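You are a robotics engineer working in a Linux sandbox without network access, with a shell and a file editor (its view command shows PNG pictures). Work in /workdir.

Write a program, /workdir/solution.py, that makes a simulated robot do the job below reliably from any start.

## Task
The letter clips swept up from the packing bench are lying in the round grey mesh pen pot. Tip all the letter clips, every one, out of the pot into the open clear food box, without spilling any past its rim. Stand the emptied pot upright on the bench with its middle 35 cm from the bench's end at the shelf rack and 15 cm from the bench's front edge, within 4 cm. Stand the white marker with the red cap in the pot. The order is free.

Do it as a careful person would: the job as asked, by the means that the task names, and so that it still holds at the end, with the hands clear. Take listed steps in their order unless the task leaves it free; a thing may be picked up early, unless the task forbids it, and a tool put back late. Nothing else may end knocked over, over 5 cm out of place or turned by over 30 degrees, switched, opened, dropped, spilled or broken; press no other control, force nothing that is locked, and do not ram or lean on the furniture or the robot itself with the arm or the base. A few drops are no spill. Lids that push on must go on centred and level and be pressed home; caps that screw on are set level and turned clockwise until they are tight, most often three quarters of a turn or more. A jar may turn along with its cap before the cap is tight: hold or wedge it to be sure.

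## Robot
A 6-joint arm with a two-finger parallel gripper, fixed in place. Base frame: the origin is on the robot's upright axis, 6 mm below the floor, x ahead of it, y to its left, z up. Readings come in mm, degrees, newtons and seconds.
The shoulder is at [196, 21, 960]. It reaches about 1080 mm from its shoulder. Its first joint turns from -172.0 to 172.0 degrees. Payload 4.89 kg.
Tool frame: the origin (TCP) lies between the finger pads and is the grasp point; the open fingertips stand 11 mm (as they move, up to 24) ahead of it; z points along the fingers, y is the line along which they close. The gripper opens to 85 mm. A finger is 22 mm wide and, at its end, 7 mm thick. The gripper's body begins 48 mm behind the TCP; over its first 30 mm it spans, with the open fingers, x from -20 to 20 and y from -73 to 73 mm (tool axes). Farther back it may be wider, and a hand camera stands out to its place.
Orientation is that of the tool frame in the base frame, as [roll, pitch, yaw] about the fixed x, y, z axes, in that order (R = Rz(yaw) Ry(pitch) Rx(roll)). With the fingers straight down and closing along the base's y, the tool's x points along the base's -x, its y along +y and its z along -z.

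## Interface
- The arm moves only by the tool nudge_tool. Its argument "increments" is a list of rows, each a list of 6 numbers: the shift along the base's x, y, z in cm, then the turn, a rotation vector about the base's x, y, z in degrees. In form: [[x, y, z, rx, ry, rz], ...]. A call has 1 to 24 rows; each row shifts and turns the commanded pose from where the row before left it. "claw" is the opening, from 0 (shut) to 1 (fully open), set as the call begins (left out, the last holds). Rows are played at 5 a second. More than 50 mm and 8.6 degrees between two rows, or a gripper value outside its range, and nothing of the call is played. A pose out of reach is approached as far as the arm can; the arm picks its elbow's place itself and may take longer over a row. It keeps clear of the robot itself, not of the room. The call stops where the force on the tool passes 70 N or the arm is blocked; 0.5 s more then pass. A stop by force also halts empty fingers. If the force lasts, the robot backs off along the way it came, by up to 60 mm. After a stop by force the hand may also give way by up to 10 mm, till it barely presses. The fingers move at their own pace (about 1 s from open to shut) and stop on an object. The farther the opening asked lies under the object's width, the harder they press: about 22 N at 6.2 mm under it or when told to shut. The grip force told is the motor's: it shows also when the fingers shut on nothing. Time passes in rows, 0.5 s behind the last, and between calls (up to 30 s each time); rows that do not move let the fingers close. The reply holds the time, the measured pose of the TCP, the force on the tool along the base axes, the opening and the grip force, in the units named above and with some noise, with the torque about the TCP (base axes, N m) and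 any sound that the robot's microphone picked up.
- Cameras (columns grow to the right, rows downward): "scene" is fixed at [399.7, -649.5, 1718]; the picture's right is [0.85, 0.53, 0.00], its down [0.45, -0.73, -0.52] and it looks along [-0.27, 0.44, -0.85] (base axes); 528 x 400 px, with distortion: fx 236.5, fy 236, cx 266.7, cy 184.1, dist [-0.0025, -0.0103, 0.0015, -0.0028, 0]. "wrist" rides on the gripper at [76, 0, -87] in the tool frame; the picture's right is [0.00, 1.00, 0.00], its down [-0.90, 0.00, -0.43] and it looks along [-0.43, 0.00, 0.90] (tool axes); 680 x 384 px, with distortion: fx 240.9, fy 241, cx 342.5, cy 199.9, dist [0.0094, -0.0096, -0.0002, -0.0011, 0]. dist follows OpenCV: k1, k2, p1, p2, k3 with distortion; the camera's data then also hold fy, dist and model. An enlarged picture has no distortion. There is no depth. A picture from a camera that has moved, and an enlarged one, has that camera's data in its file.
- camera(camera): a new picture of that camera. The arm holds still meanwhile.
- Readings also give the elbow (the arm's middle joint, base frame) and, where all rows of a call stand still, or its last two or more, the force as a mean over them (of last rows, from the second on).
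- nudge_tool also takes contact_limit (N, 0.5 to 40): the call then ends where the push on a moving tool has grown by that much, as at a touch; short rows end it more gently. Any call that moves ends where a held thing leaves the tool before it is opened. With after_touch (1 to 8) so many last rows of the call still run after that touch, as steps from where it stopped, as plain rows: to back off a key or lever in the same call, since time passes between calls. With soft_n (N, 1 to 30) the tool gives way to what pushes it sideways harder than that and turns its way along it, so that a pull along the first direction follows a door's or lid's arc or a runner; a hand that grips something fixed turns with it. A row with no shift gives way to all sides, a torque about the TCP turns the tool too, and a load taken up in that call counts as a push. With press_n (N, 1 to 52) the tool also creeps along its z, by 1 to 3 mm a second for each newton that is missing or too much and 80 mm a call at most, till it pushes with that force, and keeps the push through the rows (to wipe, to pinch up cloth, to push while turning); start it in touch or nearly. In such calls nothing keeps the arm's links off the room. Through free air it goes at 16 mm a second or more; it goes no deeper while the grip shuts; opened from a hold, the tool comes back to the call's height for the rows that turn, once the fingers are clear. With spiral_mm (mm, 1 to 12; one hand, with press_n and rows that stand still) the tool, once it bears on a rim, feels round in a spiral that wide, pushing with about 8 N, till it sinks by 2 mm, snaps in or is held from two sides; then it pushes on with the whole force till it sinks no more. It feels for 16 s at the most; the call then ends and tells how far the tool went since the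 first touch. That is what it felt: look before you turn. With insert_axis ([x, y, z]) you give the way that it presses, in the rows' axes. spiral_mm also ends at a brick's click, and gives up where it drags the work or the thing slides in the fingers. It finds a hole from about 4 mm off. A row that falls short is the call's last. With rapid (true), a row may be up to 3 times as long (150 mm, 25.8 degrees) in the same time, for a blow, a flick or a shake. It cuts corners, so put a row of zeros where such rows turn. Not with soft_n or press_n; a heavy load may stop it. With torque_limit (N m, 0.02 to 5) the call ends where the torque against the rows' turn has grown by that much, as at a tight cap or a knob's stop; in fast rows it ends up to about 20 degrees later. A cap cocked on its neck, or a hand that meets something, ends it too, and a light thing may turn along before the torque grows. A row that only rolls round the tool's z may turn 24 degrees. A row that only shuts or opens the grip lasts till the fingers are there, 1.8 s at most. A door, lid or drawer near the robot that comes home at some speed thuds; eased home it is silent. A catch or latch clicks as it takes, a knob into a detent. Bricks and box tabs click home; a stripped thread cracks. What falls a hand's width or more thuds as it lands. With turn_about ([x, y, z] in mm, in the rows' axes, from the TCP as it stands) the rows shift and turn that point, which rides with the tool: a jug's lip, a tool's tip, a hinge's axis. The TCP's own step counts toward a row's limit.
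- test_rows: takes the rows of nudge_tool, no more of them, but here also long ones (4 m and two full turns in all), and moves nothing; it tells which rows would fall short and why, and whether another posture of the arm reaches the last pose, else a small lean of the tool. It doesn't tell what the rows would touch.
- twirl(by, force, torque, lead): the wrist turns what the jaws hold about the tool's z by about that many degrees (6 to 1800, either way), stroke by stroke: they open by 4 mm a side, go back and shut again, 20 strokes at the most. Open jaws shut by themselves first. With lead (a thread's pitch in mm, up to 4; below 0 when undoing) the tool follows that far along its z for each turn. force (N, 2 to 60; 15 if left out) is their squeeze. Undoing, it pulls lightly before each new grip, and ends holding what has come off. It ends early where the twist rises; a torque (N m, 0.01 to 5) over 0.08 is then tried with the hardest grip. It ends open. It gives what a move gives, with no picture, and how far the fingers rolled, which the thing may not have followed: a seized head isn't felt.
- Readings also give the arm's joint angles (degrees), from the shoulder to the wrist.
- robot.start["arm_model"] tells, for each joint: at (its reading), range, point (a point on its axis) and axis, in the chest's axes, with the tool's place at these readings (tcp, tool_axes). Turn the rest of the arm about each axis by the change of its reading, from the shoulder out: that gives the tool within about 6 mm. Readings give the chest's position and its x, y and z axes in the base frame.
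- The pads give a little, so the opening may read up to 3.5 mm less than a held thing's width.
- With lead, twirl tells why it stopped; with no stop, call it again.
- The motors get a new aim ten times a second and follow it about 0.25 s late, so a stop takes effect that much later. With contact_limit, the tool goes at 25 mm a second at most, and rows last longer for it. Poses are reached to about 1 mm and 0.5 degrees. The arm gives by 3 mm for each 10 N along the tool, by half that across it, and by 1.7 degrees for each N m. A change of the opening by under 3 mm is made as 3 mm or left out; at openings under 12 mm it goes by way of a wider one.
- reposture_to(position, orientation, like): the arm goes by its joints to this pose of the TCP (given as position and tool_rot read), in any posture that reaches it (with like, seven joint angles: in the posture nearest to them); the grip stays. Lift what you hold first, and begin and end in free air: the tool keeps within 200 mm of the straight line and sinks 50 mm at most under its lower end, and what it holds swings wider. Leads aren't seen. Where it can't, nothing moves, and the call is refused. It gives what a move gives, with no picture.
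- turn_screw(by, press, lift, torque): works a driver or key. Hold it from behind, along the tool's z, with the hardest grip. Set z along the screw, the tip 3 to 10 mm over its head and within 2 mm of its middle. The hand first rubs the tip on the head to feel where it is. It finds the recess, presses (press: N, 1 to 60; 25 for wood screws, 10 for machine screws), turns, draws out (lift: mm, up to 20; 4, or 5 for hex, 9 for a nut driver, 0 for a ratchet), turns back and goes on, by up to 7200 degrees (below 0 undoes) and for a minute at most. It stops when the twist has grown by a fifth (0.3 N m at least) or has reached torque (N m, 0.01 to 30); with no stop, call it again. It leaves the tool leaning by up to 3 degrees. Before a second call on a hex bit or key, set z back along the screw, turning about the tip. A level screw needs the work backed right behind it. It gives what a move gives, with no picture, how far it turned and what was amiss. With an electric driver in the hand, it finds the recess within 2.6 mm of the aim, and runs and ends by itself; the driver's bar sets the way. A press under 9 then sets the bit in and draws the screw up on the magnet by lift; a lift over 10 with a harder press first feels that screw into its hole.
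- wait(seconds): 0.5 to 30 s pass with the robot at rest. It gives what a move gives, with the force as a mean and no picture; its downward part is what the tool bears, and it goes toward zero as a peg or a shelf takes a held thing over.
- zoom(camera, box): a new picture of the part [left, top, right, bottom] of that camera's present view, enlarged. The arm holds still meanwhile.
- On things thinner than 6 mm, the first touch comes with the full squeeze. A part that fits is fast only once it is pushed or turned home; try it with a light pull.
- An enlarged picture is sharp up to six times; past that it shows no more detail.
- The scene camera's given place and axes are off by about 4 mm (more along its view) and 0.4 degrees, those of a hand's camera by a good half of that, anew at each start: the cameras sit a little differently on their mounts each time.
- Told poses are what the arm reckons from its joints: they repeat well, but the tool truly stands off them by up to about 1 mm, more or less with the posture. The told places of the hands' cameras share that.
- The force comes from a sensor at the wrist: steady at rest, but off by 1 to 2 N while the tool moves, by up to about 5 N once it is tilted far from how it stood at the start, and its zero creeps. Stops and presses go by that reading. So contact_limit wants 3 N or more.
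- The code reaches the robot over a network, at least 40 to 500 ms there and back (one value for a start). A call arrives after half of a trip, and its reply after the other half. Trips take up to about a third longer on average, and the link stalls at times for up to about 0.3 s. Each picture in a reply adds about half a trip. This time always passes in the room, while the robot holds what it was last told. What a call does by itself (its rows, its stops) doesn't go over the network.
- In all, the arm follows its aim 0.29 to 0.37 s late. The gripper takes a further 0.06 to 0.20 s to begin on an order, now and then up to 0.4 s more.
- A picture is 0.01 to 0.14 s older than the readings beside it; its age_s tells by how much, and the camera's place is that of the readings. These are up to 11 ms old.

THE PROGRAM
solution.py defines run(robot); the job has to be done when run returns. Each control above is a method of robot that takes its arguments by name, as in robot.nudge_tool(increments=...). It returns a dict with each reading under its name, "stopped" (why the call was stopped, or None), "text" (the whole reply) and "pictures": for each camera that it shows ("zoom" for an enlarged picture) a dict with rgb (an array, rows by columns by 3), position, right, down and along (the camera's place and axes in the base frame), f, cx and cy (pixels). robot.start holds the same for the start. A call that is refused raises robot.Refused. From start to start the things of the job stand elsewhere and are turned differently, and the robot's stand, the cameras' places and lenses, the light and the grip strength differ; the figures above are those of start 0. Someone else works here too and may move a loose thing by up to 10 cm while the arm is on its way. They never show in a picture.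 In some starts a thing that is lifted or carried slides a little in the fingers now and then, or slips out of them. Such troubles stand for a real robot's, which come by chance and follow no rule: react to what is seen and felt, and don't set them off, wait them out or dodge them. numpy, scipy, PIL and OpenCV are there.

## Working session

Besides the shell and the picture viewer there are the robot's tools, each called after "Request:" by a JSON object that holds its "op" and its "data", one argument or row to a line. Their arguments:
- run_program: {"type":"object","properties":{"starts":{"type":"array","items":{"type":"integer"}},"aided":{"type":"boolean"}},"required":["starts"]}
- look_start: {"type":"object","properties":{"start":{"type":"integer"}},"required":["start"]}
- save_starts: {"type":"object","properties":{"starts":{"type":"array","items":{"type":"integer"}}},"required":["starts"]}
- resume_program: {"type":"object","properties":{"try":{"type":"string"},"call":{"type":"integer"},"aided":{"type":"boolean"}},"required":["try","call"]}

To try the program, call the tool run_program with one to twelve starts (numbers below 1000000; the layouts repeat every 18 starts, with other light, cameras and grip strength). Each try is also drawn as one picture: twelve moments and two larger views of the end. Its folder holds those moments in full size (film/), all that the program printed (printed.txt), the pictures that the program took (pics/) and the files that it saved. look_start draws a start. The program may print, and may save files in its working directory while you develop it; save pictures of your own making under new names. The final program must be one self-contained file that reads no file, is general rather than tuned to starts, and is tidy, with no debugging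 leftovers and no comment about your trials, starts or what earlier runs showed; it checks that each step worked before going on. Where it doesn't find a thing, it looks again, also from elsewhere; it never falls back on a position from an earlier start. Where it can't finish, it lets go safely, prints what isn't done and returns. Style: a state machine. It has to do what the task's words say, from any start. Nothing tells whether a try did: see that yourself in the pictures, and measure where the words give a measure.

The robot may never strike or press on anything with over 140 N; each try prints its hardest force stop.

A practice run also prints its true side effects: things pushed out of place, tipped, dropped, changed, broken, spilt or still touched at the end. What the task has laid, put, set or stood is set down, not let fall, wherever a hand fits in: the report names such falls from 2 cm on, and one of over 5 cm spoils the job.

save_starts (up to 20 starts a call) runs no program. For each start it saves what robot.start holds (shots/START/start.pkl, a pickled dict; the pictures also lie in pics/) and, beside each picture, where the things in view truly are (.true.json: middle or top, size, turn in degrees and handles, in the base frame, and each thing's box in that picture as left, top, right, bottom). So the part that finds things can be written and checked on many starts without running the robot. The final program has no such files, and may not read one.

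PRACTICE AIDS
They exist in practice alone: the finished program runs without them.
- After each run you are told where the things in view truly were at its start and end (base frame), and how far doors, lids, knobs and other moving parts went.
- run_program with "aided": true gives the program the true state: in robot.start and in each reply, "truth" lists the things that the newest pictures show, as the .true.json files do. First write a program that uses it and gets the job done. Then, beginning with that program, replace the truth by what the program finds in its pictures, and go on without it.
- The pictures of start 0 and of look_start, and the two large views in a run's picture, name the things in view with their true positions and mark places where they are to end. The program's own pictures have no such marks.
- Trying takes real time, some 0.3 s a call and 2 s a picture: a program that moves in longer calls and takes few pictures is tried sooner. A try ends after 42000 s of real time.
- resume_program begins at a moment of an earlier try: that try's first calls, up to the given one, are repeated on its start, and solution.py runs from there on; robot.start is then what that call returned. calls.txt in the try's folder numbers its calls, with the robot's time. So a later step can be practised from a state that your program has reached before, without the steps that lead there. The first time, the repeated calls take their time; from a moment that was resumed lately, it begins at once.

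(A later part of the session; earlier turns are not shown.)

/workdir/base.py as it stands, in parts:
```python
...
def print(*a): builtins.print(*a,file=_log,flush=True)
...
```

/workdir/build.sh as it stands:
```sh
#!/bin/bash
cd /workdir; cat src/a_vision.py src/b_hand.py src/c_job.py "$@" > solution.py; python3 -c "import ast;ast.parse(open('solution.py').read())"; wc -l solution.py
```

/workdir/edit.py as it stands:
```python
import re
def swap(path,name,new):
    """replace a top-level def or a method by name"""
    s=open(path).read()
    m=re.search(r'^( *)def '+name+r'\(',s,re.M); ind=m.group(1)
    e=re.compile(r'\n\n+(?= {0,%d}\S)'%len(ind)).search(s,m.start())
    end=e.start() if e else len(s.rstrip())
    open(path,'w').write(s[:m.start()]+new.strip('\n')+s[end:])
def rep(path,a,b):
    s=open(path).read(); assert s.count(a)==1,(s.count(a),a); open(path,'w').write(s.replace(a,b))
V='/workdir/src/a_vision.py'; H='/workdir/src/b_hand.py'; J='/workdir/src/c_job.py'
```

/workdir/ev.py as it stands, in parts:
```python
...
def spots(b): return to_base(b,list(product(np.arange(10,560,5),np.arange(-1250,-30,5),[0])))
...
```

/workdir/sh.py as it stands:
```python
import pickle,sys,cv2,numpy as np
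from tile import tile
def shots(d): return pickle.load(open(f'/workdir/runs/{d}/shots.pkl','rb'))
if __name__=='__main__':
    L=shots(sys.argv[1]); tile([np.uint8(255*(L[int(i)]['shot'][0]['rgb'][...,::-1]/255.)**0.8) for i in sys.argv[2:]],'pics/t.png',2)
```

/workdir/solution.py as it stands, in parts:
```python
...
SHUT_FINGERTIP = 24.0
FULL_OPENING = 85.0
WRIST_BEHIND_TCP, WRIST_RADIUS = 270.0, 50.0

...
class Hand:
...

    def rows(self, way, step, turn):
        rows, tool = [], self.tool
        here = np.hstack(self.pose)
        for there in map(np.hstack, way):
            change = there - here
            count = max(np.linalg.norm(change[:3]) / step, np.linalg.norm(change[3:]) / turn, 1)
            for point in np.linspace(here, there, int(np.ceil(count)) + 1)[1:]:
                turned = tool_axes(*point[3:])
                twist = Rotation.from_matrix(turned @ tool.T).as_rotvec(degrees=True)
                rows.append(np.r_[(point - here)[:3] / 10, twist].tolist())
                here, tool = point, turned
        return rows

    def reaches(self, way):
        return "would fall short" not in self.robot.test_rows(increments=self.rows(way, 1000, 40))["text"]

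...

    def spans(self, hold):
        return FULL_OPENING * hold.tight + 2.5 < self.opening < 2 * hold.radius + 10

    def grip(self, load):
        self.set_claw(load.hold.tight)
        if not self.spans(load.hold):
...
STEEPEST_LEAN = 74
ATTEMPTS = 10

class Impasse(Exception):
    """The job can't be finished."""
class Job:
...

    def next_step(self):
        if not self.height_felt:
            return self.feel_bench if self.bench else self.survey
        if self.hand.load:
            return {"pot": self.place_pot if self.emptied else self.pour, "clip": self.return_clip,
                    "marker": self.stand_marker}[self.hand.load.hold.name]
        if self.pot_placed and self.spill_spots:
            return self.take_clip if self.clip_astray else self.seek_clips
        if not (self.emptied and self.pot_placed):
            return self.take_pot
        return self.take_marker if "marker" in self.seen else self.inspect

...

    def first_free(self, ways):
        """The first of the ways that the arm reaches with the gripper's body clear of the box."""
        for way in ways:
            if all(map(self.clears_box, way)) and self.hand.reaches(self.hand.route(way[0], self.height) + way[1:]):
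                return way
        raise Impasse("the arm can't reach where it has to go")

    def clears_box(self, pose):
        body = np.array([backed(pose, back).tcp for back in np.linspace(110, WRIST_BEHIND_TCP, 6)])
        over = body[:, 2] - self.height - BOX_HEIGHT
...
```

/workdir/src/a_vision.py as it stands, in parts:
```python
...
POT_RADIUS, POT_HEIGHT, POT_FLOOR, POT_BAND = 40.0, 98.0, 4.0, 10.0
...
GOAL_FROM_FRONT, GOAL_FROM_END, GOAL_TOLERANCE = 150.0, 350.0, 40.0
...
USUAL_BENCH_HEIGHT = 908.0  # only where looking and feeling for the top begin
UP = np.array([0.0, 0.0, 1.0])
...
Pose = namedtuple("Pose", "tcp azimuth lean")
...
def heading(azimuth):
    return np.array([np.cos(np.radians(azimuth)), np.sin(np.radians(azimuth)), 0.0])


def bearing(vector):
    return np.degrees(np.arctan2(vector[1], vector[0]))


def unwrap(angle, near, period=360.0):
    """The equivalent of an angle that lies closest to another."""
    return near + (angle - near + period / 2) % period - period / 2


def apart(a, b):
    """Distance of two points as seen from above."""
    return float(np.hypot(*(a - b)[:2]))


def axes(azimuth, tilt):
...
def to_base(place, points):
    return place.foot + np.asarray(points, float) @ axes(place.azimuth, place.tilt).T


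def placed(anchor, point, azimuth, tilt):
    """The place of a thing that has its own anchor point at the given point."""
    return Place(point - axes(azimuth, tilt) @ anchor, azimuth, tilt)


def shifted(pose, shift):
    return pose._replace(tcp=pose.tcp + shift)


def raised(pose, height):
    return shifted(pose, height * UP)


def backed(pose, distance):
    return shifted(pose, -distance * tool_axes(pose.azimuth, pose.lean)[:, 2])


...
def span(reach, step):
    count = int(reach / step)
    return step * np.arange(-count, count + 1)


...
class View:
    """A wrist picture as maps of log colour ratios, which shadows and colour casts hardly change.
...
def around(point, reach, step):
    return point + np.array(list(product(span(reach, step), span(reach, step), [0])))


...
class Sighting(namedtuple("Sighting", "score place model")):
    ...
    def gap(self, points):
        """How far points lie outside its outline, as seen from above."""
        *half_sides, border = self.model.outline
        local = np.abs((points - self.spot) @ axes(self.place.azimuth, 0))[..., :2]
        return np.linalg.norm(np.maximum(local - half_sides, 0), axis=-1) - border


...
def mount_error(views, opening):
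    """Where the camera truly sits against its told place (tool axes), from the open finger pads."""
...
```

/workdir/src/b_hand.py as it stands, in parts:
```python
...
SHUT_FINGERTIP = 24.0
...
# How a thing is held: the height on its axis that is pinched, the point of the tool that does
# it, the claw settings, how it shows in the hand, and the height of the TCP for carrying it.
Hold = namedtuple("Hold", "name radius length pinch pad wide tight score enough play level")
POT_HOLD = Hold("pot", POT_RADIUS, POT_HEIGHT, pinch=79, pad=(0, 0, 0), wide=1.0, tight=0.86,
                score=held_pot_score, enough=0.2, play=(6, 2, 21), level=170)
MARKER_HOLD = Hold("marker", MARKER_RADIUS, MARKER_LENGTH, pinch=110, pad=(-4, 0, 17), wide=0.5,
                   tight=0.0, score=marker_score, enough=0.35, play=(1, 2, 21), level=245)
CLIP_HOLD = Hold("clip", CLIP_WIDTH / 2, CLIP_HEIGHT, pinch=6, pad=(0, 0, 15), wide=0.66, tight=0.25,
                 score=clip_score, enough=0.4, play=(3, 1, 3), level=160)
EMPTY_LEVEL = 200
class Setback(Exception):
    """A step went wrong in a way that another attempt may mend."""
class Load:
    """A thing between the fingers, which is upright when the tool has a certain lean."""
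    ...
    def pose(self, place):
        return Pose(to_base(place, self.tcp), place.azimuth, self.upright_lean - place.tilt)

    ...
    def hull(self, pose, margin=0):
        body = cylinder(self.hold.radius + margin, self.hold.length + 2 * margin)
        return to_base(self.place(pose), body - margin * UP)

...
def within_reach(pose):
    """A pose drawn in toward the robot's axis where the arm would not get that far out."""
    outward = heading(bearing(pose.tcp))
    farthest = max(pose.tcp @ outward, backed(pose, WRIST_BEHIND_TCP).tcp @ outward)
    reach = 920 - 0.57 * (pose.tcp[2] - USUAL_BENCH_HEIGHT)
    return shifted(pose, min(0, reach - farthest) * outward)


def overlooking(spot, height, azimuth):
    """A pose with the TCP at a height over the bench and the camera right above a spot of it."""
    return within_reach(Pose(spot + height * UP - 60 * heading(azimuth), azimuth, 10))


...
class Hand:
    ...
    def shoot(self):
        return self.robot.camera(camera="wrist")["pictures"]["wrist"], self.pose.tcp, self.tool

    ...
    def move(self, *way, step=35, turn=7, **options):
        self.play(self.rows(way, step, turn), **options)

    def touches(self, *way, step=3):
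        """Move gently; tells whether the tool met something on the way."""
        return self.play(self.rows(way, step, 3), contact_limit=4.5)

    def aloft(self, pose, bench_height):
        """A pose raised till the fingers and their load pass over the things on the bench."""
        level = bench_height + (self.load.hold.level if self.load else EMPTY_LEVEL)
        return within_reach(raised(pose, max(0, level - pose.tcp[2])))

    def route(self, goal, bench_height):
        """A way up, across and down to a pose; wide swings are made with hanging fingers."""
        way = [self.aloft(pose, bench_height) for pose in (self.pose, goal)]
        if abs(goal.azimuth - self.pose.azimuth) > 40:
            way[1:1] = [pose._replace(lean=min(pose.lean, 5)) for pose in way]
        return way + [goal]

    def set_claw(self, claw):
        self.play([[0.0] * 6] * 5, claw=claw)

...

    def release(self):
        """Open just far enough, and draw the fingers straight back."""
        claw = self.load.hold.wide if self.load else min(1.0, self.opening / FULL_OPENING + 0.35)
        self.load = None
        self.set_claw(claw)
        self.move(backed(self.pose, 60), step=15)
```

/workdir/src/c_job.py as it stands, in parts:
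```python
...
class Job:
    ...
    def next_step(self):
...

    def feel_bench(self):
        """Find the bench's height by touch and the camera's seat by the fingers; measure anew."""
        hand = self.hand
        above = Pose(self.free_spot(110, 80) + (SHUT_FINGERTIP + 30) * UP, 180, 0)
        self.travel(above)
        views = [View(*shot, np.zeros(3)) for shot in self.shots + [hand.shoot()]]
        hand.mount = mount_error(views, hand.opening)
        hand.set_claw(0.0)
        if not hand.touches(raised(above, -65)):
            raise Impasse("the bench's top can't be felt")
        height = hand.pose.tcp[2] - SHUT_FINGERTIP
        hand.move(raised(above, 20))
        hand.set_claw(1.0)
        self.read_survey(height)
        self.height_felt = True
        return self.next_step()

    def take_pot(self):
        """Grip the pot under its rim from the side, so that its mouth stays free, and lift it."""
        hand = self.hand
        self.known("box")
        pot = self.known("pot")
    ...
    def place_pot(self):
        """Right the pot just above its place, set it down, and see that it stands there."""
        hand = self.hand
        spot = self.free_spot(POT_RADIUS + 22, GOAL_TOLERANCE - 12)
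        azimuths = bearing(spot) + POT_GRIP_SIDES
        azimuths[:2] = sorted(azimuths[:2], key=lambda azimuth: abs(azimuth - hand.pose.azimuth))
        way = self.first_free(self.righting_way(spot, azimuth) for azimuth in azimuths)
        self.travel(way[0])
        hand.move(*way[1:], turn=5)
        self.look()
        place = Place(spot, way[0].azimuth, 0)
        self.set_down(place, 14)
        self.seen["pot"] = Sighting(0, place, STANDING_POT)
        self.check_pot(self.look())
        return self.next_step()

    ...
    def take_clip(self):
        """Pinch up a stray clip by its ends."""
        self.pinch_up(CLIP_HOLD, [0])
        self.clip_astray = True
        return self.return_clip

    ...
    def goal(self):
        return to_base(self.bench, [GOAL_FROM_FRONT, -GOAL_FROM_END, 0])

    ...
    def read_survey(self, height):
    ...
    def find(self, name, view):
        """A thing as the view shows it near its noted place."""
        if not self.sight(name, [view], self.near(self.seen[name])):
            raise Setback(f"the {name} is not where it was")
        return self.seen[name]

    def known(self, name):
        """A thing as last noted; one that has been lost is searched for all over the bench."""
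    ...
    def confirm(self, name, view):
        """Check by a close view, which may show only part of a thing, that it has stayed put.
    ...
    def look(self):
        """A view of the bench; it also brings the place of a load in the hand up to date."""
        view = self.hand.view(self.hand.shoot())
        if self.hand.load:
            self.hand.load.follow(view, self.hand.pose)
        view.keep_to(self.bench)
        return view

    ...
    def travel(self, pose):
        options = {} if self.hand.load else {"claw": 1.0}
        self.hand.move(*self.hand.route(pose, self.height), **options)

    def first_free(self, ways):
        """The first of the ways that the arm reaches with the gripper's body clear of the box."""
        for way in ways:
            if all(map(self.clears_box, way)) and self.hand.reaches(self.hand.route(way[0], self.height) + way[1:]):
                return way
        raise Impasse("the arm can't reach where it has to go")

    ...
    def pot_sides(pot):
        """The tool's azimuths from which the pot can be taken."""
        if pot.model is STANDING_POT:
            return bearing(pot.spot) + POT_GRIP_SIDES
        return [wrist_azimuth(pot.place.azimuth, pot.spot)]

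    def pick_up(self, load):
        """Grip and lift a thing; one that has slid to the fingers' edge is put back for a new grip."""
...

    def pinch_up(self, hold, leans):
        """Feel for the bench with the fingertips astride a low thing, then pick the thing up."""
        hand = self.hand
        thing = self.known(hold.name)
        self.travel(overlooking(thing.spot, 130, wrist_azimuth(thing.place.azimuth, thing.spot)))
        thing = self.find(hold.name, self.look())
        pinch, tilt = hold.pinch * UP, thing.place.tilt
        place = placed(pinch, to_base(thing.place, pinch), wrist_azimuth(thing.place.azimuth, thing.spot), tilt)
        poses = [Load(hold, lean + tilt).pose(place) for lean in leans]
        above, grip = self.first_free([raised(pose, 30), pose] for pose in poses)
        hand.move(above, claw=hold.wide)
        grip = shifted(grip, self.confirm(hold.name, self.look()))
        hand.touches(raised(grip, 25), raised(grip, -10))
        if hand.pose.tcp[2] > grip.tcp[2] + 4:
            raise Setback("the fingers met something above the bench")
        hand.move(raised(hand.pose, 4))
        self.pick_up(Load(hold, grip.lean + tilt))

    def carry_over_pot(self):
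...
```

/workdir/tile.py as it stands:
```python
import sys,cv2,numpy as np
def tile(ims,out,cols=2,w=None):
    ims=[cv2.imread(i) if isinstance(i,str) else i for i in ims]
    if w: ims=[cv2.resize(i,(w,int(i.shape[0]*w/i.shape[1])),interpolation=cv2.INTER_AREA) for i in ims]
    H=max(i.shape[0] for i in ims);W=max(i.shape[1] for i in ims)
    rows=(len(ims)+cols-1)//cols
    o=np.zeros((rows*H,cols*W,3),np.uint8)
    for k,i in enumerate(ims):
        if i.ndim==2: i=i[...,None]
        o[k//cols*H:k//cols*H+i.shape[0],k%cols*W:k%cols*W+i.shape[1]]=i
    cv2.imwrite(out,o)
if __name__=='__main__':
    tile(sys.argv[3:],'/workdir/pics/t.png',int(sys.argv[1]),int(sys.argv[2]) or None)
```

View /workdir/pics/t1.png

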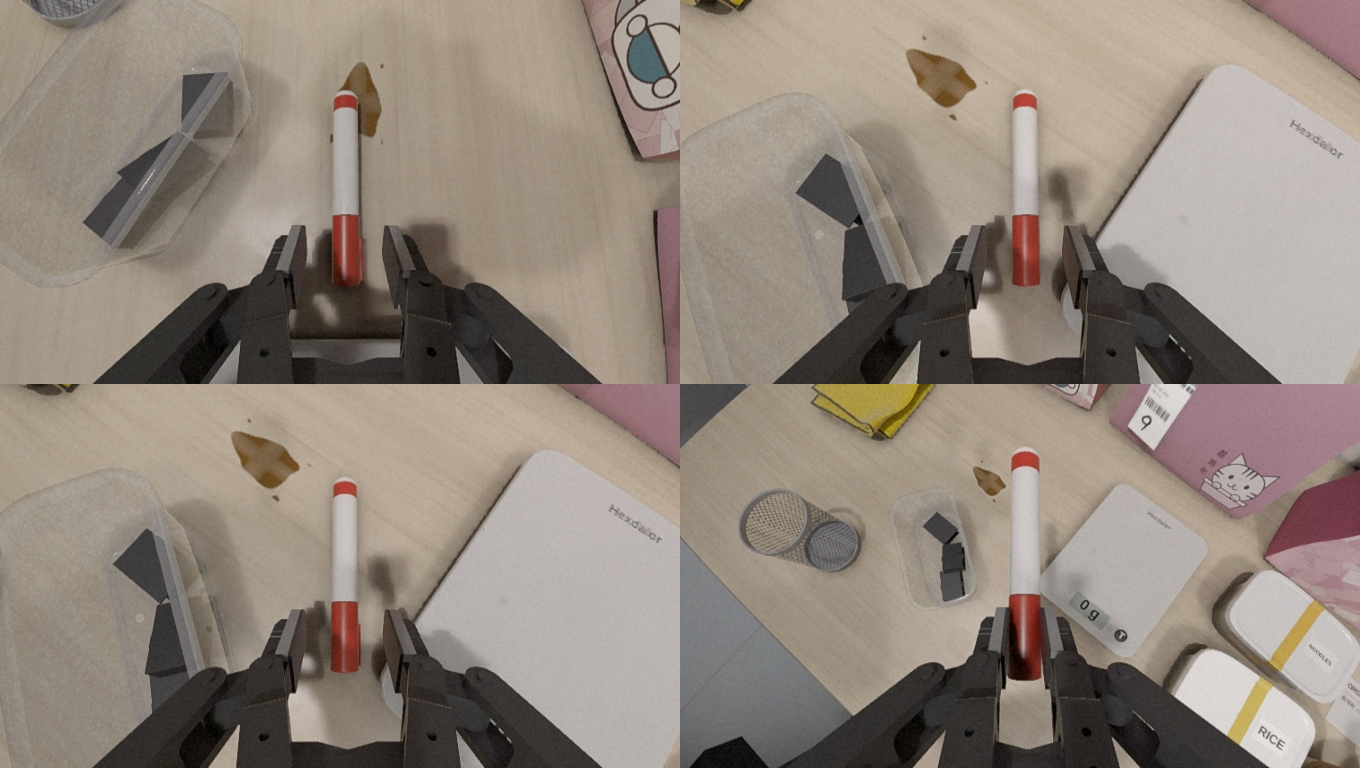

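View /workdir/pics/t.png

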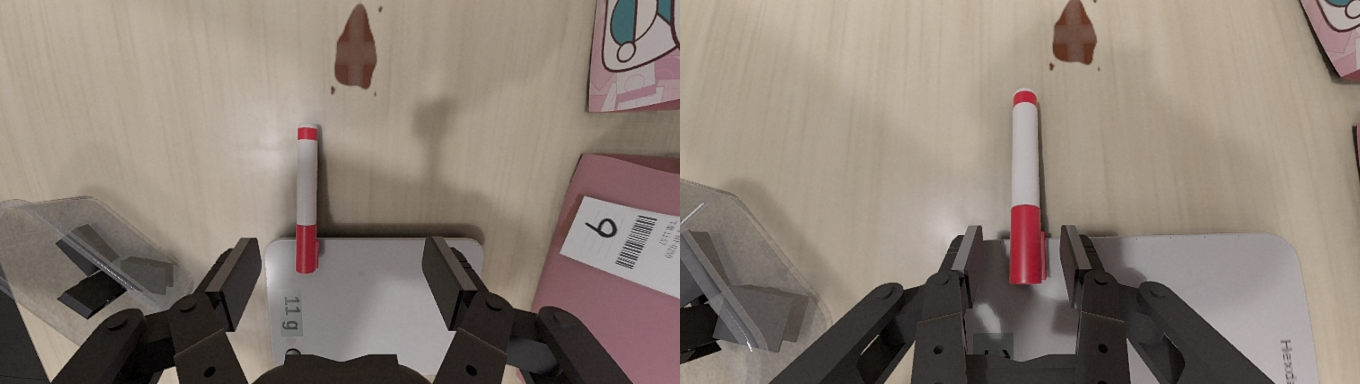

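```bash
cd /workdir && cat > e1.py <<'E'
from edit import *
rep(H,'''# it, the claw settings, how it shows in the hand, and the height of the TCP for carrying it.''',
'''# it, the claw settings, how it shows in the hand, and how high its lowest point is carried.''')
rep(H,'play=(6, 2, 21), level=170)','play=(6, 2, 21), level=90)')
rep(H,'play=(1, 2, 21), level=245)','play=(1, 2, 21), level=115)')
rep(H,'play=(3, 1, 3), level=160)','play=(3, 1, 3), level=115)')
swap(H,'aloft','''
    def aloft(self, pose, bench_height):
        """A pose raised till the fingers and their load pass over the things on the bench."""
        lowest, level = pose.tcp[2], EMPTY_LEVEL
        if self.load:
            lowest, level = self.load.hull(pose)[:, 2].min(), self.load.hold.level
        return within_reach(raised(pose, max(0, bench_height + level - lowest)))
''')
swap(H,'route','''
    def route(self, goal, bench_height):
        """A way up, across and down to a pose; wide swings are made with hanging fingers."""
        way = [self.pose, goal]
        if abs(goal.azimuth - self.pose.azimuth) > 40:
            way[1:1] = [pose._replace(lean=min(pose.lean, 5)) for pose in way]
        return [self.aloft(pose, bench_height) for pose in way] + [goal]
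''')
swap(H,'release','''
    def release(self):
        """Open the fingers and draw them straight back."""
        claw = self.load.hold.wide if self.load else 1.0
        self.load = None
        self.set_claw(claw)
        self.move(backed(self.pose, 60), step=15)
''')
swap(J,'pinch_up','''
    def pinch_up(self, hold, leans):
        """With the fingertips astride a low thing, feel for what it lies on; then pick it up."""
        hand = self.hand
        thing = self.known(hold.name)
        self.travel(overlooking(thing.spot, 130, wrist_azimuth(thing)))
        thing = self.find(hold.name, self.look())
        pinch, tilt = hold.pinch * UP, thing.place.tilt
        place = placed(pinch, to_base(thing.place, pinch), wrist_azimuth(thing), tilt)
        poses = [Load(hold, lean + tilt).pose(place) for lean in leans]
        above, grip = self.first_free([raised(pose, 30), pose] for pose in poses)
        hand.move(within_reach(raised(above, 35)), claw=hold.wide)
        hand.touches(above, step=8)
        grip = shifted(grip, self.confirm(hold.name, self.look()))
        hand.touches(raised(grip, 25), raised(grip, -10))
        hand.move(raised(hand.pose, 4))
        self.pick_up(Load(hold, grip.lean + tilt))
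''')
swap(H,'wrist_azimuth','''
def wrist_azimuth(thing):
    """The azimuth nearest to a lying thing's own that the last joint can give the tool above it."""
    middle = bearing(thing.spot) + 168
    return float(np.clip(unwrap(thing.place.azimuth, middle), middle - 172, middle + 172))
''')
rep(J,'wrist_azimuth(pot.place.azimuth, pot.spot)','wrist_azimuth(pot)')
E
python3 e1.py && ./build.sh src/dev_tail.py; grep -n wait runs/026_start43/calls.txt runs/026_start45/calls.txt | head -8
```

```text
1053 solution.py
runs/026_start43/calls.txt:57:57 130.8 s wait
runs/026_start43/calls.txt:64:64 140.8 s wait
runs/026_start43/calls.txt:73:73 153.7 s wait
runs/026_start43/calls.txt:82:82 166.9 s wait
runs/026_start43/calls.txt:95:95 186.8 s wait
runs/026_start43/calls.txt:108:108 208.1 s wait
runs/026_start45/calls.txt:56:56 139.7 s wait
runs/026_start45/calls.txt:63:63 151.6 s wait
```

Request:
{"op": "resume_program", "data": {
  "try": "026_start45",
  "call": 56
}}

```text
start 45: the program ran to its end; ended at 302 s after 67 calls; force stops 0; side effects: none; picture: runs/027_start45/film.png
truly, at the start (base frame, mm): pen pot middle [613.0, -249.0, 952.0], turned 12.0 degrees; food box middle [625.0, -81.0, 934.0], turned 140.0 degrees; letter clip middle [613.0, -247.0, 913.0], turned 12.0 degrees; letter clip middle [613.0, -247.0, 926.0], turned 12.0 degrees; letter clip middle [613.0, -247.0, 939.0], turned 12.0 degrees; packing bench top [900.0, -194.0, 903.0], turned -83.0 degrees; marker pen middle [836.0, 81.0, 912.0], turned 7.0 degrees
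truly, at the end (base frame, mm): pen pot middle [585.0, 218.0, 952.0], turned 49.0 degrees; food box middle [624.0, -81.0, 934.0], turned 140.0 degrees; letter clip middle [652.0, -92.0, 914.0], turned 86.0 degrees; letter clip middle [613.0, -106.0, 929.0], turned -37.0 degrees; letter clip middle [594.0, -71.0, 914.0], turned 39.0 degrees; packing bench top [900.0, -194.0, 903.0], turned -83.0 degrees; marker pen middle [587.0, 218.0, 967.0], turned 81.0 degrees; marker cap middle [587.0, 219.0, 1019.0], turned 81.0 degrees; cleaning cloth middle [807.0, 399.0, 916.0], its own corners [[721.0, 456.0, 906.0], [719.0, 442.0, 912.0], [711.0, 442.0, 918.0], [729.0, 458.0, 924.0]], 28% lying open; clip tail middle [591.0, -68.0, 909.0], turned to -0.0 degrees (shut 0.0, open 22.0); clip tail middle [616.0, -101.0, 933.0], turned to -0.0 degrees (shut 0.0, open 22.0); top drawer middle [684.0, 223.0, 773.0], slid to 0.0 (shut 0.0, open 475.0); clip tail middle [648.0, -92.0, 909.0], turned to -0.0 degrees (shut 0.0, open 22.0)
truly, parts that move: clip tail turns from 0 (shut) to 22 (open) degrees: -0 at the start, -0 to -0 on the way, -0 at the end; top drawer slides from 0 (shut) to 475 (open) mm: 0 at the start, 0 to 0 on the way, 0 at the end; second drawer slides from 0 (shut) to 475 (open) mm: 0 at the start, 0 to 0 on the way, 0 at the end; kitchen scale tare button slides from 0 (shut) to 2 (open) mm: -0 at the start, -0 to -0 on the way, -0 at the end; clip tail turns from 0 (shut) to 22 (open) degrees: -0 at the start, -0 to -0 on the way, -0 at the end; clip tail turns from 0 (shut) to 22 (open) degrees: -0 at the start, -0 to -0 on the way, -0 at the end; clip tail turns from 0 (shut) to 22 (open) degrees: -0 at the start, -0 to -0 on the way, -0 at the end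; third drawer slides from 0 (shut) to 475 (open) mm: 0 at the start, 0 to 0 on the way, 0 at the end
The job is done.
goal [585.1 218.6 903. ]
```

Request:
{"op": "resume_program", "data": {
  "try": "026_start43",
  "call": 57
}}

```text
start 43: the program ran to its end; ended at 212 s after 25 calls; force stops 0; side effects: none; picture: runs/028_start43/film.png
truly, at the start (base frame, mm): pen pot middle [614.0, -382.0, 950.0], turned 93.0 degrees; food box middle [707.0, -5.0, 931.0], turned 64.0 degrees; letter clip middle [612.0, -382.0, 910.0], turned 93.0 degrees; letter clip middle [612.0, -382.0, 923.0], turned 93.0 degrees; letter clip middle [612.0, -382.0, 936.0], turned 93.0 degrees; packing bench top [868.0, -299.0, 901.0], turned -89.0 degrees; marker pen middle [833.0, -19.0, 910.0], turned 1.0 degrees
truly, at the end (base frame, mm): pen pot middle [591.0, 152.0, 950.0], turned 78.0 degrees; food box middle [707.0, -5.0, 931.0], turned 63.0 degrees; letter clip middle [733.0, 30.0, 912.0], turned 6.0 degrees; packing bench top [868.0, -299.0, 901.0], turned -89.0 degrees; marker pen middle [818.0, -61.0, 910.0], turned -53.0 degrees; lid middle [799.0, -580.0, 1016.0], turned -89.0 degrees; lid middle [800.0, -690.0, 1111.0], turned -89.0 degrees
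truly, parts that move: clip tail turns from 0 (shut) to 22 (open) degrees: -0 at the start, -0 to -0 on the way, -0 at the end; top drawer slides from 0 (shut) to 475 (open) mm: 0 at the start, 0 to 0 on the way, 0 at the end; second drawer slides from 0 (shut) to 475 (open) mm: 0 at the start, 0 to 0 on the way, 0 at the end; clip tail turns from 0 (shut) to 22 (open) degrees: -0 at the start, -0 to -0 on the way, -0 at the end; clip tail turns from 0 (shut) to 22 (open) degrees: -0 at the start, -0 to -0 on the way, -0 at the end; clip tail turns from 0 (shut) to 22 (open) degrees: -0 at the start, -0 to -0 on the way, -0 at the end; kitchen scale tare button slides from 0 (shut) to 2 (open) mm: -0 at the start, -0 to -0 on the way, -0 at the end
Giving up: the box is nowhere to be seen on the bench
Not done: tipping the clips into the box; standing the pot at its place; standing the marker in the pot
goal [607.   79.  956.2]
```

```bash
cd /workdir && head -60 runs/028_start43/log.txt | cut -c1-130; python3 sh.py 028_start43 0 1 2 3
```

```text
  t130.8 [ 764.7  -70.2 1145.8] 91 35 w 0.0 F [-0.4, -1.4, -0.5]  
== survey
  t136.9 [ 560.6 -379.8 1327.7] 180 0 w 85.3 F [0.1, -0.4, -0.1]  
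   pic 0
  t140.1 [ 600.2  -79.4 1327.9] 180 -0 w 85.3 F [0.4, -0.3, 0.0]  
   pic 1
  t143.2 [ 559.8  199.3 1328. ] 180 0 w 85.3 F [0.7, -0.3, -0.2]  
   pic 2
     match_bench ([449.7 484.9 908. ] 0.75 0)
     match standing_pot 0.54 [602.9 133.1 908. ] az0
     match standing_pot 0.49 [603.6 140.3 908. ] az0
     match standing_pot 0.44 [601.8 144.3 908. ] az0
     match box 0.41 [701.7 -20.  908. ] az63
     match box 0.39 [705.1  -7.2 908. ] az63
     match box 0.31 [702.5  -1.  908. ] az62
     match marker 0.56 [808.1 -73.8 908. ] az38
     match marker 0.62 [807.3 -66.  908. ] az37
     match marker 0.30 [ 774.4 -533.9  908. ] az100
== feel_bench
   free_spot 110 80 -> [652.3 200.9 908. ]
  t153.4 [653.1 201.  968.5] 180 -0 w 86.7 F [0.3, 0.7, 15.2]  
   pic 3
     mount_error [ 2.2 -1.  -3. ]
  t160.2 [654.6 198.  975.2] 180 0 w 53.9 F [3.2, -5.3, 27.8]  
  t161.2 [656.6 196.8 980.2] 181 -0 w 33.1 F [2.1, -1.3, 9.1] stopped in row 2: the force on the tool changed by as much as was as
  t162.2 [652.4 200.9 982.1] 180 0 w 33.1 F [2.8, -2.3, 12.9]  
  t165.4 [652.3 200.9 981.9] 180 0 w 85.3 F [0.3, -0.7, -0.1]  
     match_bench ([452.5 427.  956.2] 0.75 0)
     match standing_pot 0.22 [ 895.1 -379.9  956.2] az0
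     match standing_pot 0.27 [596.4 123.8 956.2] az0
     match standing_pot 0.24 [581.1 150.6 956.2] az0
     match lying_pot 0.26 [673.9 -64.6 956.2] az63
     match lying_pot 0.31 [682.4 -29.9 956.2] az63
     match lying_pot 0.23 [ 990.3 -549.7  956.2] az72
     match box 0.28 [678.2 -42.5 956.2] az63
     match box 0.29 [695.2  -8.3 956.2] az61
     match box 0.27 [993.4  58.6 956.2] az107
     match marker 0.45 [ 774.8 -104.9  956.2] az37
     match marker 0.49 [777.6 -69.4 956.2] az36
     match marker 0.32 [ 748.  -467.6  956.2] az102
== take_pot
  t184.5 [ 619.   150.8 1203.4] 119 10 w 85.3 F [-0.2, -0.9, 0.2]  
   pic 4
     match box 0.27 [675.2  19.8 956.2] az63
  t189.4 [ 558.8  200.5 1327.5] 180 0 w 85.3 F [0.1, -0.7, -0.2]  
   pic 5
     match box 0.25 [987.2  61.3 956.2] az99
  t193.8 [ 600.6  -80.9 1328.3] 180 0 w 85.3 F [0.0, -0.1, -0.3]  
   pic 6
     match box 0.26 [992.1  74.8 956.2] az86
  t199.2 [ 720.7  -79.2 1207.3] 90 10 w 85.3 F [-0.6, -0.8, -0.1]  
   pic 7
     match box 0.32 [707.4   6.1 956.2] az65
  t203.6 [ 619.5 -350.6 1208.2] 90 10 w 85.3 F [0.0, -0.4, 0.1]  
   pic 8
     match box 0.19 [ 985.2 -220.7  956.2] az91
  t209.1 [ 559.5 -379.7 1327.9] 180 -0 w 85.3 F [0.2, -0.8, -0.4]  
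   pic 9
     match box 0.23 [980.  264.4 956.2] az50
== let_go
```

View /workdir/pics/t.png

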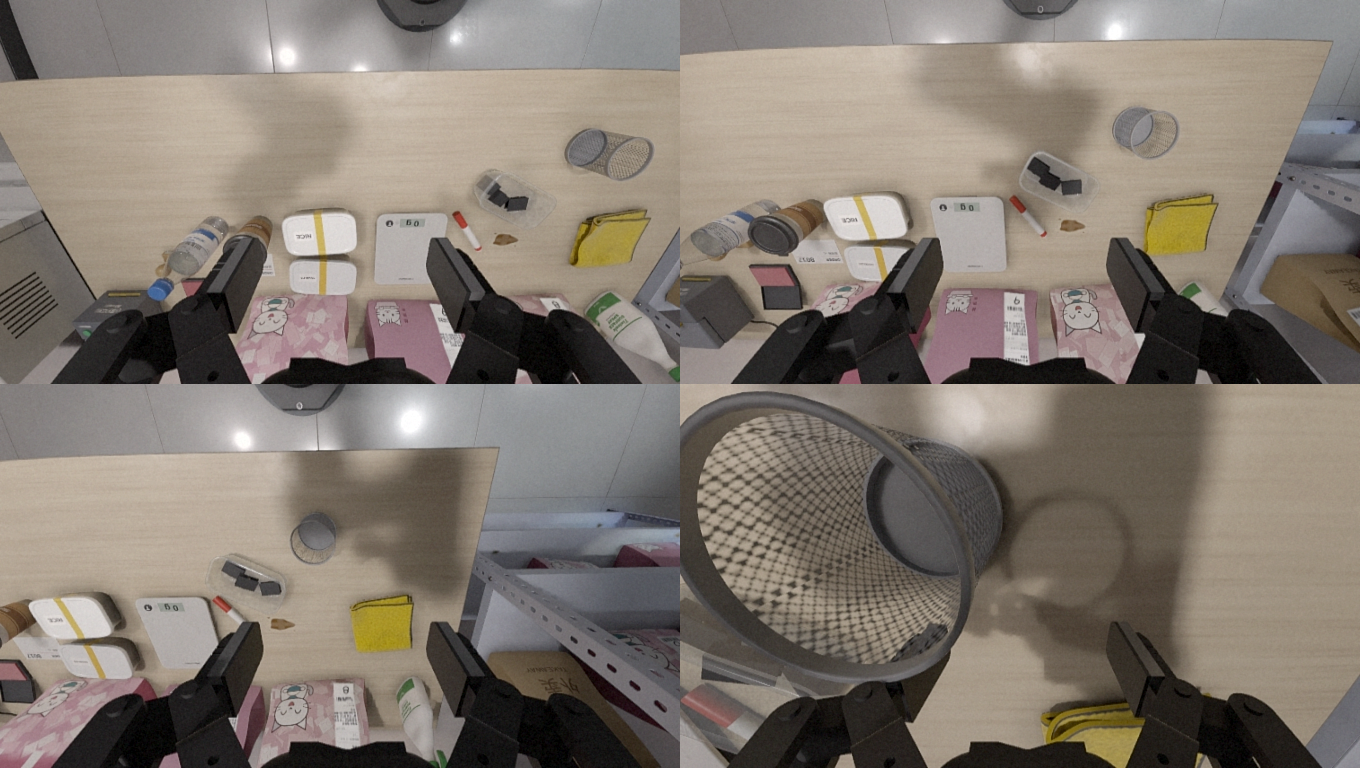

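```bash
cd /workdir && cat > e1.py <<'E'
from edit import *
swap(J,'feel_bench','''
    def feel_bench(self):
        """Find the bench's height by touch and the camera's seat by the fingers; measure anew."""
        hand = self.hand
        strip = self.goal + np.outer(span(240, 5), heading(self.bench.azimuth + 90))
        touching = Pose(self.free_spot(strip, 110) + SHUT_FINGERTIP * UP, 180, 0)
        self.travel(raised(touching, 90))
        views = [View(*shot, np.zeros(3)) for shot in self.shots + [hand.shoot()]]
        hand.mount = mount_error(views, hand.opening)
        hand.set_claw(0.0)
        touched = hand.touches(raised(touching, -35))
        height = hand.pose.tcp[2] - SHUT_FINGERTIP
        hand.move(raised(touching, 90))
        hand.set_claw(1.0)
        if not touched or height > USUAL_BENCH_HEIGHT + 30:
            self.bench, self.shots = None, []
            raise Setback("the bench's top wasn't felt")
        self.read_survey(height)
        self.height_felt = True
        return self.next_step()
''')
swap(J,'free_spot','''
    def free_spot(self, spots, clearance):
        """The spot that lies nearest to the goal while it keeps its distance from other things."""
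        crowding = sum(np.maximum(clearance - thing.gap(spots), 0) for thing in self.seen.values())
        return spots[(apart(spots, self.goal) + 5 * crowding).argmin()]
''')
swap(V,'apart','''
def apart(a, b):
    """Distance of points as seen from above."""
    return np.linalg.norm((a - b)[..., :2], axis=-1)
''')
rep(J,'''        spot = self.free_spot(POT_RADIUS + 22, GOAL_TOLERANCE - 12)
''','''        spots = around(self.goal, GOAL_TOLERANCE, 4)
        spot = self.free_spot(spots[apart(spots, self.goal) < GOAL_TOLERANCE - 11], POT_RADIUS + 22)
''')
E
python3 e1.py && ./build.sh src/dev_tail.py; grep mount_error runs/026_start43/log.txt
```

```text
1055 solution.py
     mount_error [ 1.2 -0.8 -1. ]
```

Request:
{"op": "resume_program", "data": {
  "try": "026_start43",
  "call": 57
}}

```text
start 43: the program ran to its end; ended at 329 s after 95 calls; force stops 0; side effects: none; picture: runs/029_start43/film.png
truly, at the start (base frame, mm): pen pot middle [614.0, -382.0, 950.0], turned 93.0 degrees; food box middle [707.0, -5.0, 931.0], turned 64.0 degrees; letter clip middle [612.0, -382.0, 910.0], turned 93.0 degrees; letter clip middle [612.0, -382.0, 923.0], turned 93.0 degrees; letter clip middle [612.0, -382.0, 936.0], turned 93.0 degrees; packing bench top [868.0, -299.0, 901.0], turned -89.0 degrees; marker pen middle [833.0, -19.0, 910.0], turned 1.0 degrees
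truly, at the end (base frame, mm): pen pot middle [601.0, 145.0, 950.0], turned -1.0 degrees; food box middle [701.0, 2.0, 931.0], turned 58.0 degrees; letter clip middle [730.0, 34.0, 912.0], turned 0.0 degrees; letter clip middle [709.0, -13.0, 918.0], turned -40.0 degrees; letter clip middle [678.0, -37.0, 910.0], turned -40.0 degrees; packing bench top [868.0, -299.0, 901.0], turned -89.0 degrees; marker pen middle [598.0, 146.0, 964.0], turned 30.0 degrees; marker cap middle [599.0, 147.0, 1016.0], turned 30.0 degrees; clip tail middle [730.0, 38.0, 906.0], turned to -0.0 degrees (shut 0.0, open 22.0); clip tail middle [708.0, -15.0, 924.0], turned to -0.0 degrees (shut 0.0, open 22.0); clip tail middle [675.0, -41.0, 916.0], turned to -0.0 degrees (shut 0.0, open 22.0); cleaning cloth middle [837.0, 300.0, 913.0], its own corners [[757.0, 366.0, 904.0], [754.0, 352.0, 909.0], [746.0, 353.0, 915.0], [766.0, 367.0, 921.0]], 28% lying open; top drawer middle [697.0, 138.0, 771.0], slid to 0.0 (shut 0.0, open 475.0)
truly, parts that move: clip tail turns from 0 (shut) to 22 (open) degrees: -0 at the start, -0 to -0 on the way, -0 at the end; clip tail turns from 0 (shut) to 22 (open) degrees: -0 at the start, -0 to -0 on the way, -0 at the end; clip tail turns from 0 (shut) to 22 (open) degrees: -0 at the start, -0 to -0 on the way, -0 at the end; top drawer slides from 0 (shut) to 475 (open) mm: 0 at the start, 0 to 0 on the way, 0 at the end; second drawer slides from 0 (shut) to 475 (open) mm: 0 at the start, 0 to 0 on the way, 0 at the end; kitchen scale tare button slides from 0 (shut) to 2 (open) mm: -0 at the start, -0 to -0 on the way, -0 at the end; clip tail turns from 0 (shut) to 22 (open) degrees: -0 at the start, -0 to -0 on the way, -0 at the end; clip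 tail turns from 0 (shut) to 22 (open) degrees: -0 at the start, -0 to -0 on the way, -0 at the end
Setback in take_marker: the fingers missed the marker
Setback in take_marker: the fingers missed the marker
The job is done.
goal [602.2 144.9 900.4]
```

```bash
cd /workdir && grep mount_error runs/029_start43/log.txt; sed -n '/== take_marker/,$p' runs/029_start43/log.txt | cut -c1-100 | grep -v 'pic\|confirm' | head -70
```

```text
     mount_error [ 1. -1. -1.]
== take_marker
  t249.2 [ 762.7 -102.8 1029.7] 37 10 w 85.3 F [-0.5, -0.9, 0.9]  
     match marker 0.70 [811.2 -66.2 900.4] az37
  t251.2 [772.1 -97.  990.6] 37 35 w 42.3 F [-0.5, -2.0, -1.1]  
  t253.4 [771.3 -96.5 955.6] 37 35 w 42.3 F [-0.3, -1.5, -0.2]  
     match marker 0.71 [811.2 -65.2 900.4] az37
  t255.4 [772.5 -94.4 949.4] 38 35 w 42.3 F [-0.1, -1.9, 1.2] stopped in row 5: the force on the too
  t256.4 [772.4 -94.5 953.6] 38 35 w 42.3 F [-0.4, -1.5, -0.6]  
  t258.8 [772.4 -94.5 953.7] 38 35 w 0.0 F [-0.3, -1.8, -0.6]  
== recover
  t264.3 [772.4 -94.5 953.7] 38 35 w 85.3 F [-0.3, -2.2, -0.4]  
  t265.9 [ 745.  -116.4 1002.8] 37 35 w 85.3 F [0.0, -1.5, -0.8]  
== take_marker
  t268.5 [ 763.6 -102.8 1030.4] 37 10 w 85.3 F [0.2, -0.9, 0.0]  
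     match marker 0.71 [811.2 -64.8 900.4] az38
  t270.5 [772.  -94.7 990.5] 37 35 w 42.3 F [-0.6, -2.5, -0.9]  
  t272.7 [771.6 -94.8 956. ] 38 35 w 42.3 F [-0.3, -1.9, -0.4]  
     match marker 0.71 [811.2 -65.2 900.4] az37
  t274.9 [772.6 -95.6 946.9] 37 35 w 42.3 F [-0.1, -1.5, -1.1] stopped in row 6: the force on the to
  t275.9 [772.5 -95.7 951.4] 37 35 w 42.3 F [-0.1, -1.5, -1.0]  
  t278.2 [772.5 -95.7 951.4] 37 35 w 0.0 F [0.1, -1.8, -1.0]  
== recover
  t283.8 [772.5 -95.7 951.4] 37 35 w 85.3 F [-0.2, -2.0, -0.9]  
  t285.6 [ 744.6 -115.8 1000.1] 37 36 w 85.3 F [-0.1, -1.5, -0.9]  
== take_marker
  t288.1 [ 764.1 -102.3 1030.8] 38 10 w 85.3 F [-0.4, -0.9, 0.2]  
     match marker 0.71 [811.2 -65.6 900.4] az38
  t290.2 [772.5 -95.2 990.4] 38 35 w 42.3 F [-0.1, -2.2, -0.6]  
  t292.4 [771.5 -96.1 955.9] 38 35 w 42.3 F [-0.1, -2.1, -0.7]  
     match marker 0.71 [811.8 -64.2 900.4] az37
  t295.9 [773.  -95.9 926.2] 38 35 w 42.3 F [-0.4, -2.0, -0.3] stopped in row 13: the force on the t
  t296.9 [773.  -96.4 930.8] 38 35 w 42.3 F [-0.4, -1.5, -0.9]  
  t299.2 [773.  -96.4 930.8] 38 35 w 18.0 F [-0.3, -1.7, -0.8]  
  t300.4 [772.8 -96.2 950.1] 38 35 w 18.0 F [-0.3, -1.5, -1.1]  
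  t301.8 [ 773.2  -96.1 1041.4] 38 35 w 18.0 F [-0.7, -1.8, -0.8]  
     follow 0.59 [ 15.3   0.3 117.5] -51.0
== stand_marker
  t307.7 [ 611.   132.5 1142.7] 155 -19 w 18.0 F [0.6, -1.0, -1.0]  
  t309.0 [ 601.7  145.5 1144.5] 162 -20 w 18.0 F [0.0, -0.8, -0.7]  
     follow 0.52 [ 16.6   0.6 116.9] -51.5
     match standing_pot 0.55 [603.6 143.7 900.4] az0
  t311.6 [ 587.6  147.8 1139.4] 161 -51 w 18.0 F [1.7, -0.1, -1.4]  
     follow 0.47 [ 15.5  -0.1 121.1] -49.0
     match standing_pot 0.37 [604.  143.7 900.4] az0
  t317.5 [ 589.2  149.1 1069.9] 161 -49 w 18.0 F [1.9, -0.7, -1.4]  
  t321.8 [ 589.3  148.9 1023.8] 161 -49 w 18.0 F [0.9, -0.9, 0.0] stopped in row 18: the force on th
  t324.1 [ 589.3  148.9 1023.8] 161 -49 w 42.3 F [0.7, -0.9, -1.2]  
  t325.9 [ 546.4  163.8 1063.2] 161 -49 w 42.3 F [1.9, -0.7, -1.7]  
== inspect
  t329.0 [ 603.5  144.1 1160.6] 180 10 w 85.3 F [-0.4, -0.5, 0.5]  
     match standing_pot 0.48 [602.  143.7 900.4] az0
     match marker 0.16 [668.  148.3 900.4] az1
     solid_area 267
```

```bash
cd /workdir && for s in 39 40 41 42 43 44 45 46 47 48 49 50; do f=runs/026_start$s/log.txt; echo $s $(sed -n '/== take_pot/,$p' $f | grep -m1 'match standing' | cut -c24-) $(sed -n '/== take_marker/,$p' $f | grep -m1 'match marker'| cut -c18-) clip $(grep -m1 'match clip' $f | cut -c16-21) w $(sed -n '/== pour/,/== seek/p' $f | grep -o 'w 7[0-9.]*' | sort | head -1); done; ls runs/026_start39
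```

```text
39 0.65 [ 454.2 -350.6 912.2] az0 0.71 [819.2 -98.3 912.2] az83 clip 0.07 w w 79.5
40 0.75 [ 586.4 -430.2 908.7] az0 0.72 [ 858.8 -138.2 908.7] az86 clip 0.13 w w 78.1
41 0.71 [ 549.5 -117.8 905.7] az0 0.76 [871. -39.6 905.7] az90 clip 0.08 w w 79.5
42 0.66 [ 554.8 -348.8 918.3] az0 0.72 [ 905. -110.7 918.3] az86 clip 0.07 w w 78.4
43 0.74 [ 613.7 -381.6 900.6] az0 0.70 [831.9 -27.1 900.6] az91 clip 0.07 w w 79.5
44 0.73 [ 623.8 -157.6 907. ] az0 0.71 [832.5 2.1 907. ] az89 clip 0.13 w w 78.0
45 0.75 [ 612. -248.9 903.1] az0 0.76 [835. 72.4 903.1] az97 clip 0.07 w w 79.4
46 0.64 [ 538.3 -390.3 900.5] az0 0.75 [892.5 -63.8 900.5] az88 clip 0.05 w w 78.1
47 0.74 [ 537.7 -358.7 908.4] az0 0.73 [845.8 -21.4 908.4] az90 clip 0.07 w w 77.1
48 0.77 [ 662.5 -372.8 901.1] az0 0.76 [882.8 -49.7 901.1] az87 clip 0.08 w w 77.3
49 0.77 [ 678.7 -461.2 918. ] az0 0.74 [872.4 -14.1 918. ] az94 clip 0.08 w w 77.6
50 0.73 [ 679.6 -186.1 912.4] az0 0.71 [908. -2.8 912.4] az91 clip 0.07 w w 77.1
calls.txt
film
film.png
log.txt
pics
printed.txt
shots.pkl
solution.py
```

```bash
cd /workdir && cat > e1.py <<'E'
from edit import *
swap(H,'spans','''
    def spans(self, hold):
        """Whether the opening is that of fingers round the thing."""
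        return -4.5 < self.opening - 2 * hold.radius < 10
''')
rep(H,'FULL_OPENING = 85.0\n','')
rep(J,'ATTEMPTS = 10','ATTEMPTS = 12')
swap(J,'first_free','''
    def first_free(self, ways):
        """The first of the ways that the arm reaches with the gripper's body clear of the box."""
        hand = self.hand
        for way in ways:
            if all(map(self.clears_box, way)) and hand.reaches(hand.route(way[0], self.height) + way[1:]):
                return way
        raise Impasse("the arm can't reach where it has to go")
''')
rep(J,'''    def next_step(self):
''','''    def next_step(self):
        """The state that the progress so far and the load in the hand call for."""
''')
rep(H,'''    def rows(self, way, step, turn):
''','''    def rows(self, way, step, turn):
        """Increments through the poses of a way, none larger than the step and the turn."""
''')
E
python3 e1.py && ./build.sh; awk 'length>110{print FILENAME": "FNR": "length}' solution.py; python3 -m pyflakes solution.py 2>&1 | head; python3 - <<'E'
import re
s=open('/workdir/solution.py').read()
names=set(re.findall(r'def (\w+)',s))|set(re.findall(r'\b[A-Z][A-Z_]{2,}\b',s))
print([n for n in names if len(re.findall(r'\b'+n+r'\b',s))<2])
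E
grep -n '#' solution.py
```

```text
1010 solution.py
python3.13: No module named pyflakes
['BORDER_CONSTANT', 'MORPH_OPEN', 'TCP', 'INTER_LINEAR']
20:WORK_DEPTH, WORK_LENGTH = 560, 1250  # the part of the bench that is searched
21:USUAL_BENCH_HEIGHT = 908.0  # only where looking and feeling for the top begin
25:# A thing: the middle of its foot, and its axis tilted from upright toward the azimuth.
27:# The tool: its camera side faces the azimuth, and its fingers lean from straight down that way.
31:# ---------------------------------------------------------------- geometry
105:# ---------------------------------------------------------------- seeing
287:# How a thing shows while it rests on the bench. Its middle lies so far along its own axis and
288:# rests so high above the bench; its outline is a rectangle's half sides and a border round that.
417:# ---------------------------------------------------------------- moving
419:CAMERA = np.array([76.0, 0.0, -87.0])  # in the tool frame
423:# How a thing is held: the height on its axis that is pinched, the point of the tool that does
424:# it, the claw settings, how it shows in the hand, and how high its lowest point is carried.
444:        self.tcp = hold.pinch * UP - tool_axes(0, upright_lean) @ hold.pad  # in the thing's axes
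586:# ---------------------------------------------------------------- the job
592:# Choices in order of preference. A side is the tool's azimuth against the bearing from the robot.
598:# The pot's tilt, and its lip's distance before the box's middle and height over the box's rim.
617:        self.spill_spots = []  # where clips may have got onto the bench
657:    # ------------------------------------------------------------ states
812:    # ------------------------------------------------------------ where things are
905:    # ------------------------------------------------------------ ways
```

Request:
{"op": "run_program", "data": {
  "starts": [101]
}}

```text
start 101: the program ran to its end; ended at 161 s after 71 calls; force stops 0; side effects: none; picture: runs/030_start101/film.png
truly, at the start (base frame, mm): pen pot middle [538.0, -358.0, 960.0], turned -163.0 degrees; food box middle [743.0, -3.0, 941.0], turned -75.0 degrees; letter clip middle [538.0, -360.0, 921.0], turned -163.0 degrees; letter clip middle [538.0, -360.0, 933.0], turned -163.0 degrees; letter clip middle [538.0, -360.0, 946.0], turned -163.0 degrees; packing bench top [874.0, -294.0, 911.0], turned -91.0 degrees; marker pen middle [847.0, -13.0, 920.0], turned -1.0 degrees
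truly, at the end (base frame, mm): pen pot middle [617.0, 164.0, 960.0], turned 176.0 degrees; food box middle [742.0, -3.0, 941.0], turned -74.0 degrees; letter clip middle [744.0, 15.0, 922.0], turned -55.0 degrees; letter clip middle [724.0, 47.0, 937.0], turned -80.0 degrees; letter clip middle [755.0, -46.0, 922.0], turned -78.0 degrees; packing bench top [874.0, -294.0, 911.0], turned -91.0 degrees; marker pen middle [616.0, 165.0, 974.0], turned 73.0 degrees; marker cap middle [617.0, 166.0, 1026.0], turned 73.0 degrees; clip tail middle [723.0, 46.0, 930.0], turned to -0.0 degrees (shut 0.0, open 22.0); clip tail middle [759.0, -45.0, 917.0], turned to -0.0 degrees (shut 0.0, open 22.0); cleaning cloth middle [859.0, 305.0, 923.0], its own corners [[781.0, 374.0, 914.0], [778.0, 360.0, 920.0], [770.0, 361.0, 925.0], [790.0, 374.0, 932.0]], 28% lying open; top drawer middle [715.0, 147.0, 781.0], slid to 0.0 (shut 0.0, open 475.0)
truly, parts that move: clip tail turns from 0 (shut) to 22 (open) degrees: -0 at the start, -0 to -0 on the way, -0 at the end; clip tail turns from 0 (shut) to 22 (open) degrees: -0 at the start, -0 to -0 on the way, -0 at the end; clip tail turns from 0 (shut) to 22 (open) degrees: -0 at the start, -0 to -0 on the way, -0 at the end; clip tail turns from 0 (shut) to 22 (open) degrees: -0 at the start, -0 to -0 on the way, -0 at the end; top drawer slides from 0 (shut) to 475 (open) mm: 0 at the start, 0 to 0 on the way, 0 at the end; second drawer slides from 0 (shut) to 475 (open) mm: 0 at the start, 0 to 0 on the way, 0 at the end; kitchen scale tare button slides from 0 (shut) to 2 (open) mm: -0 at the start, -0 to -0 on the way, -0 at the end; clip tail turns from 0 (shut) to 22 (open) degrees: -0 at the start, -0 to -0 on the way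, -0 at the end
The job is done.
```

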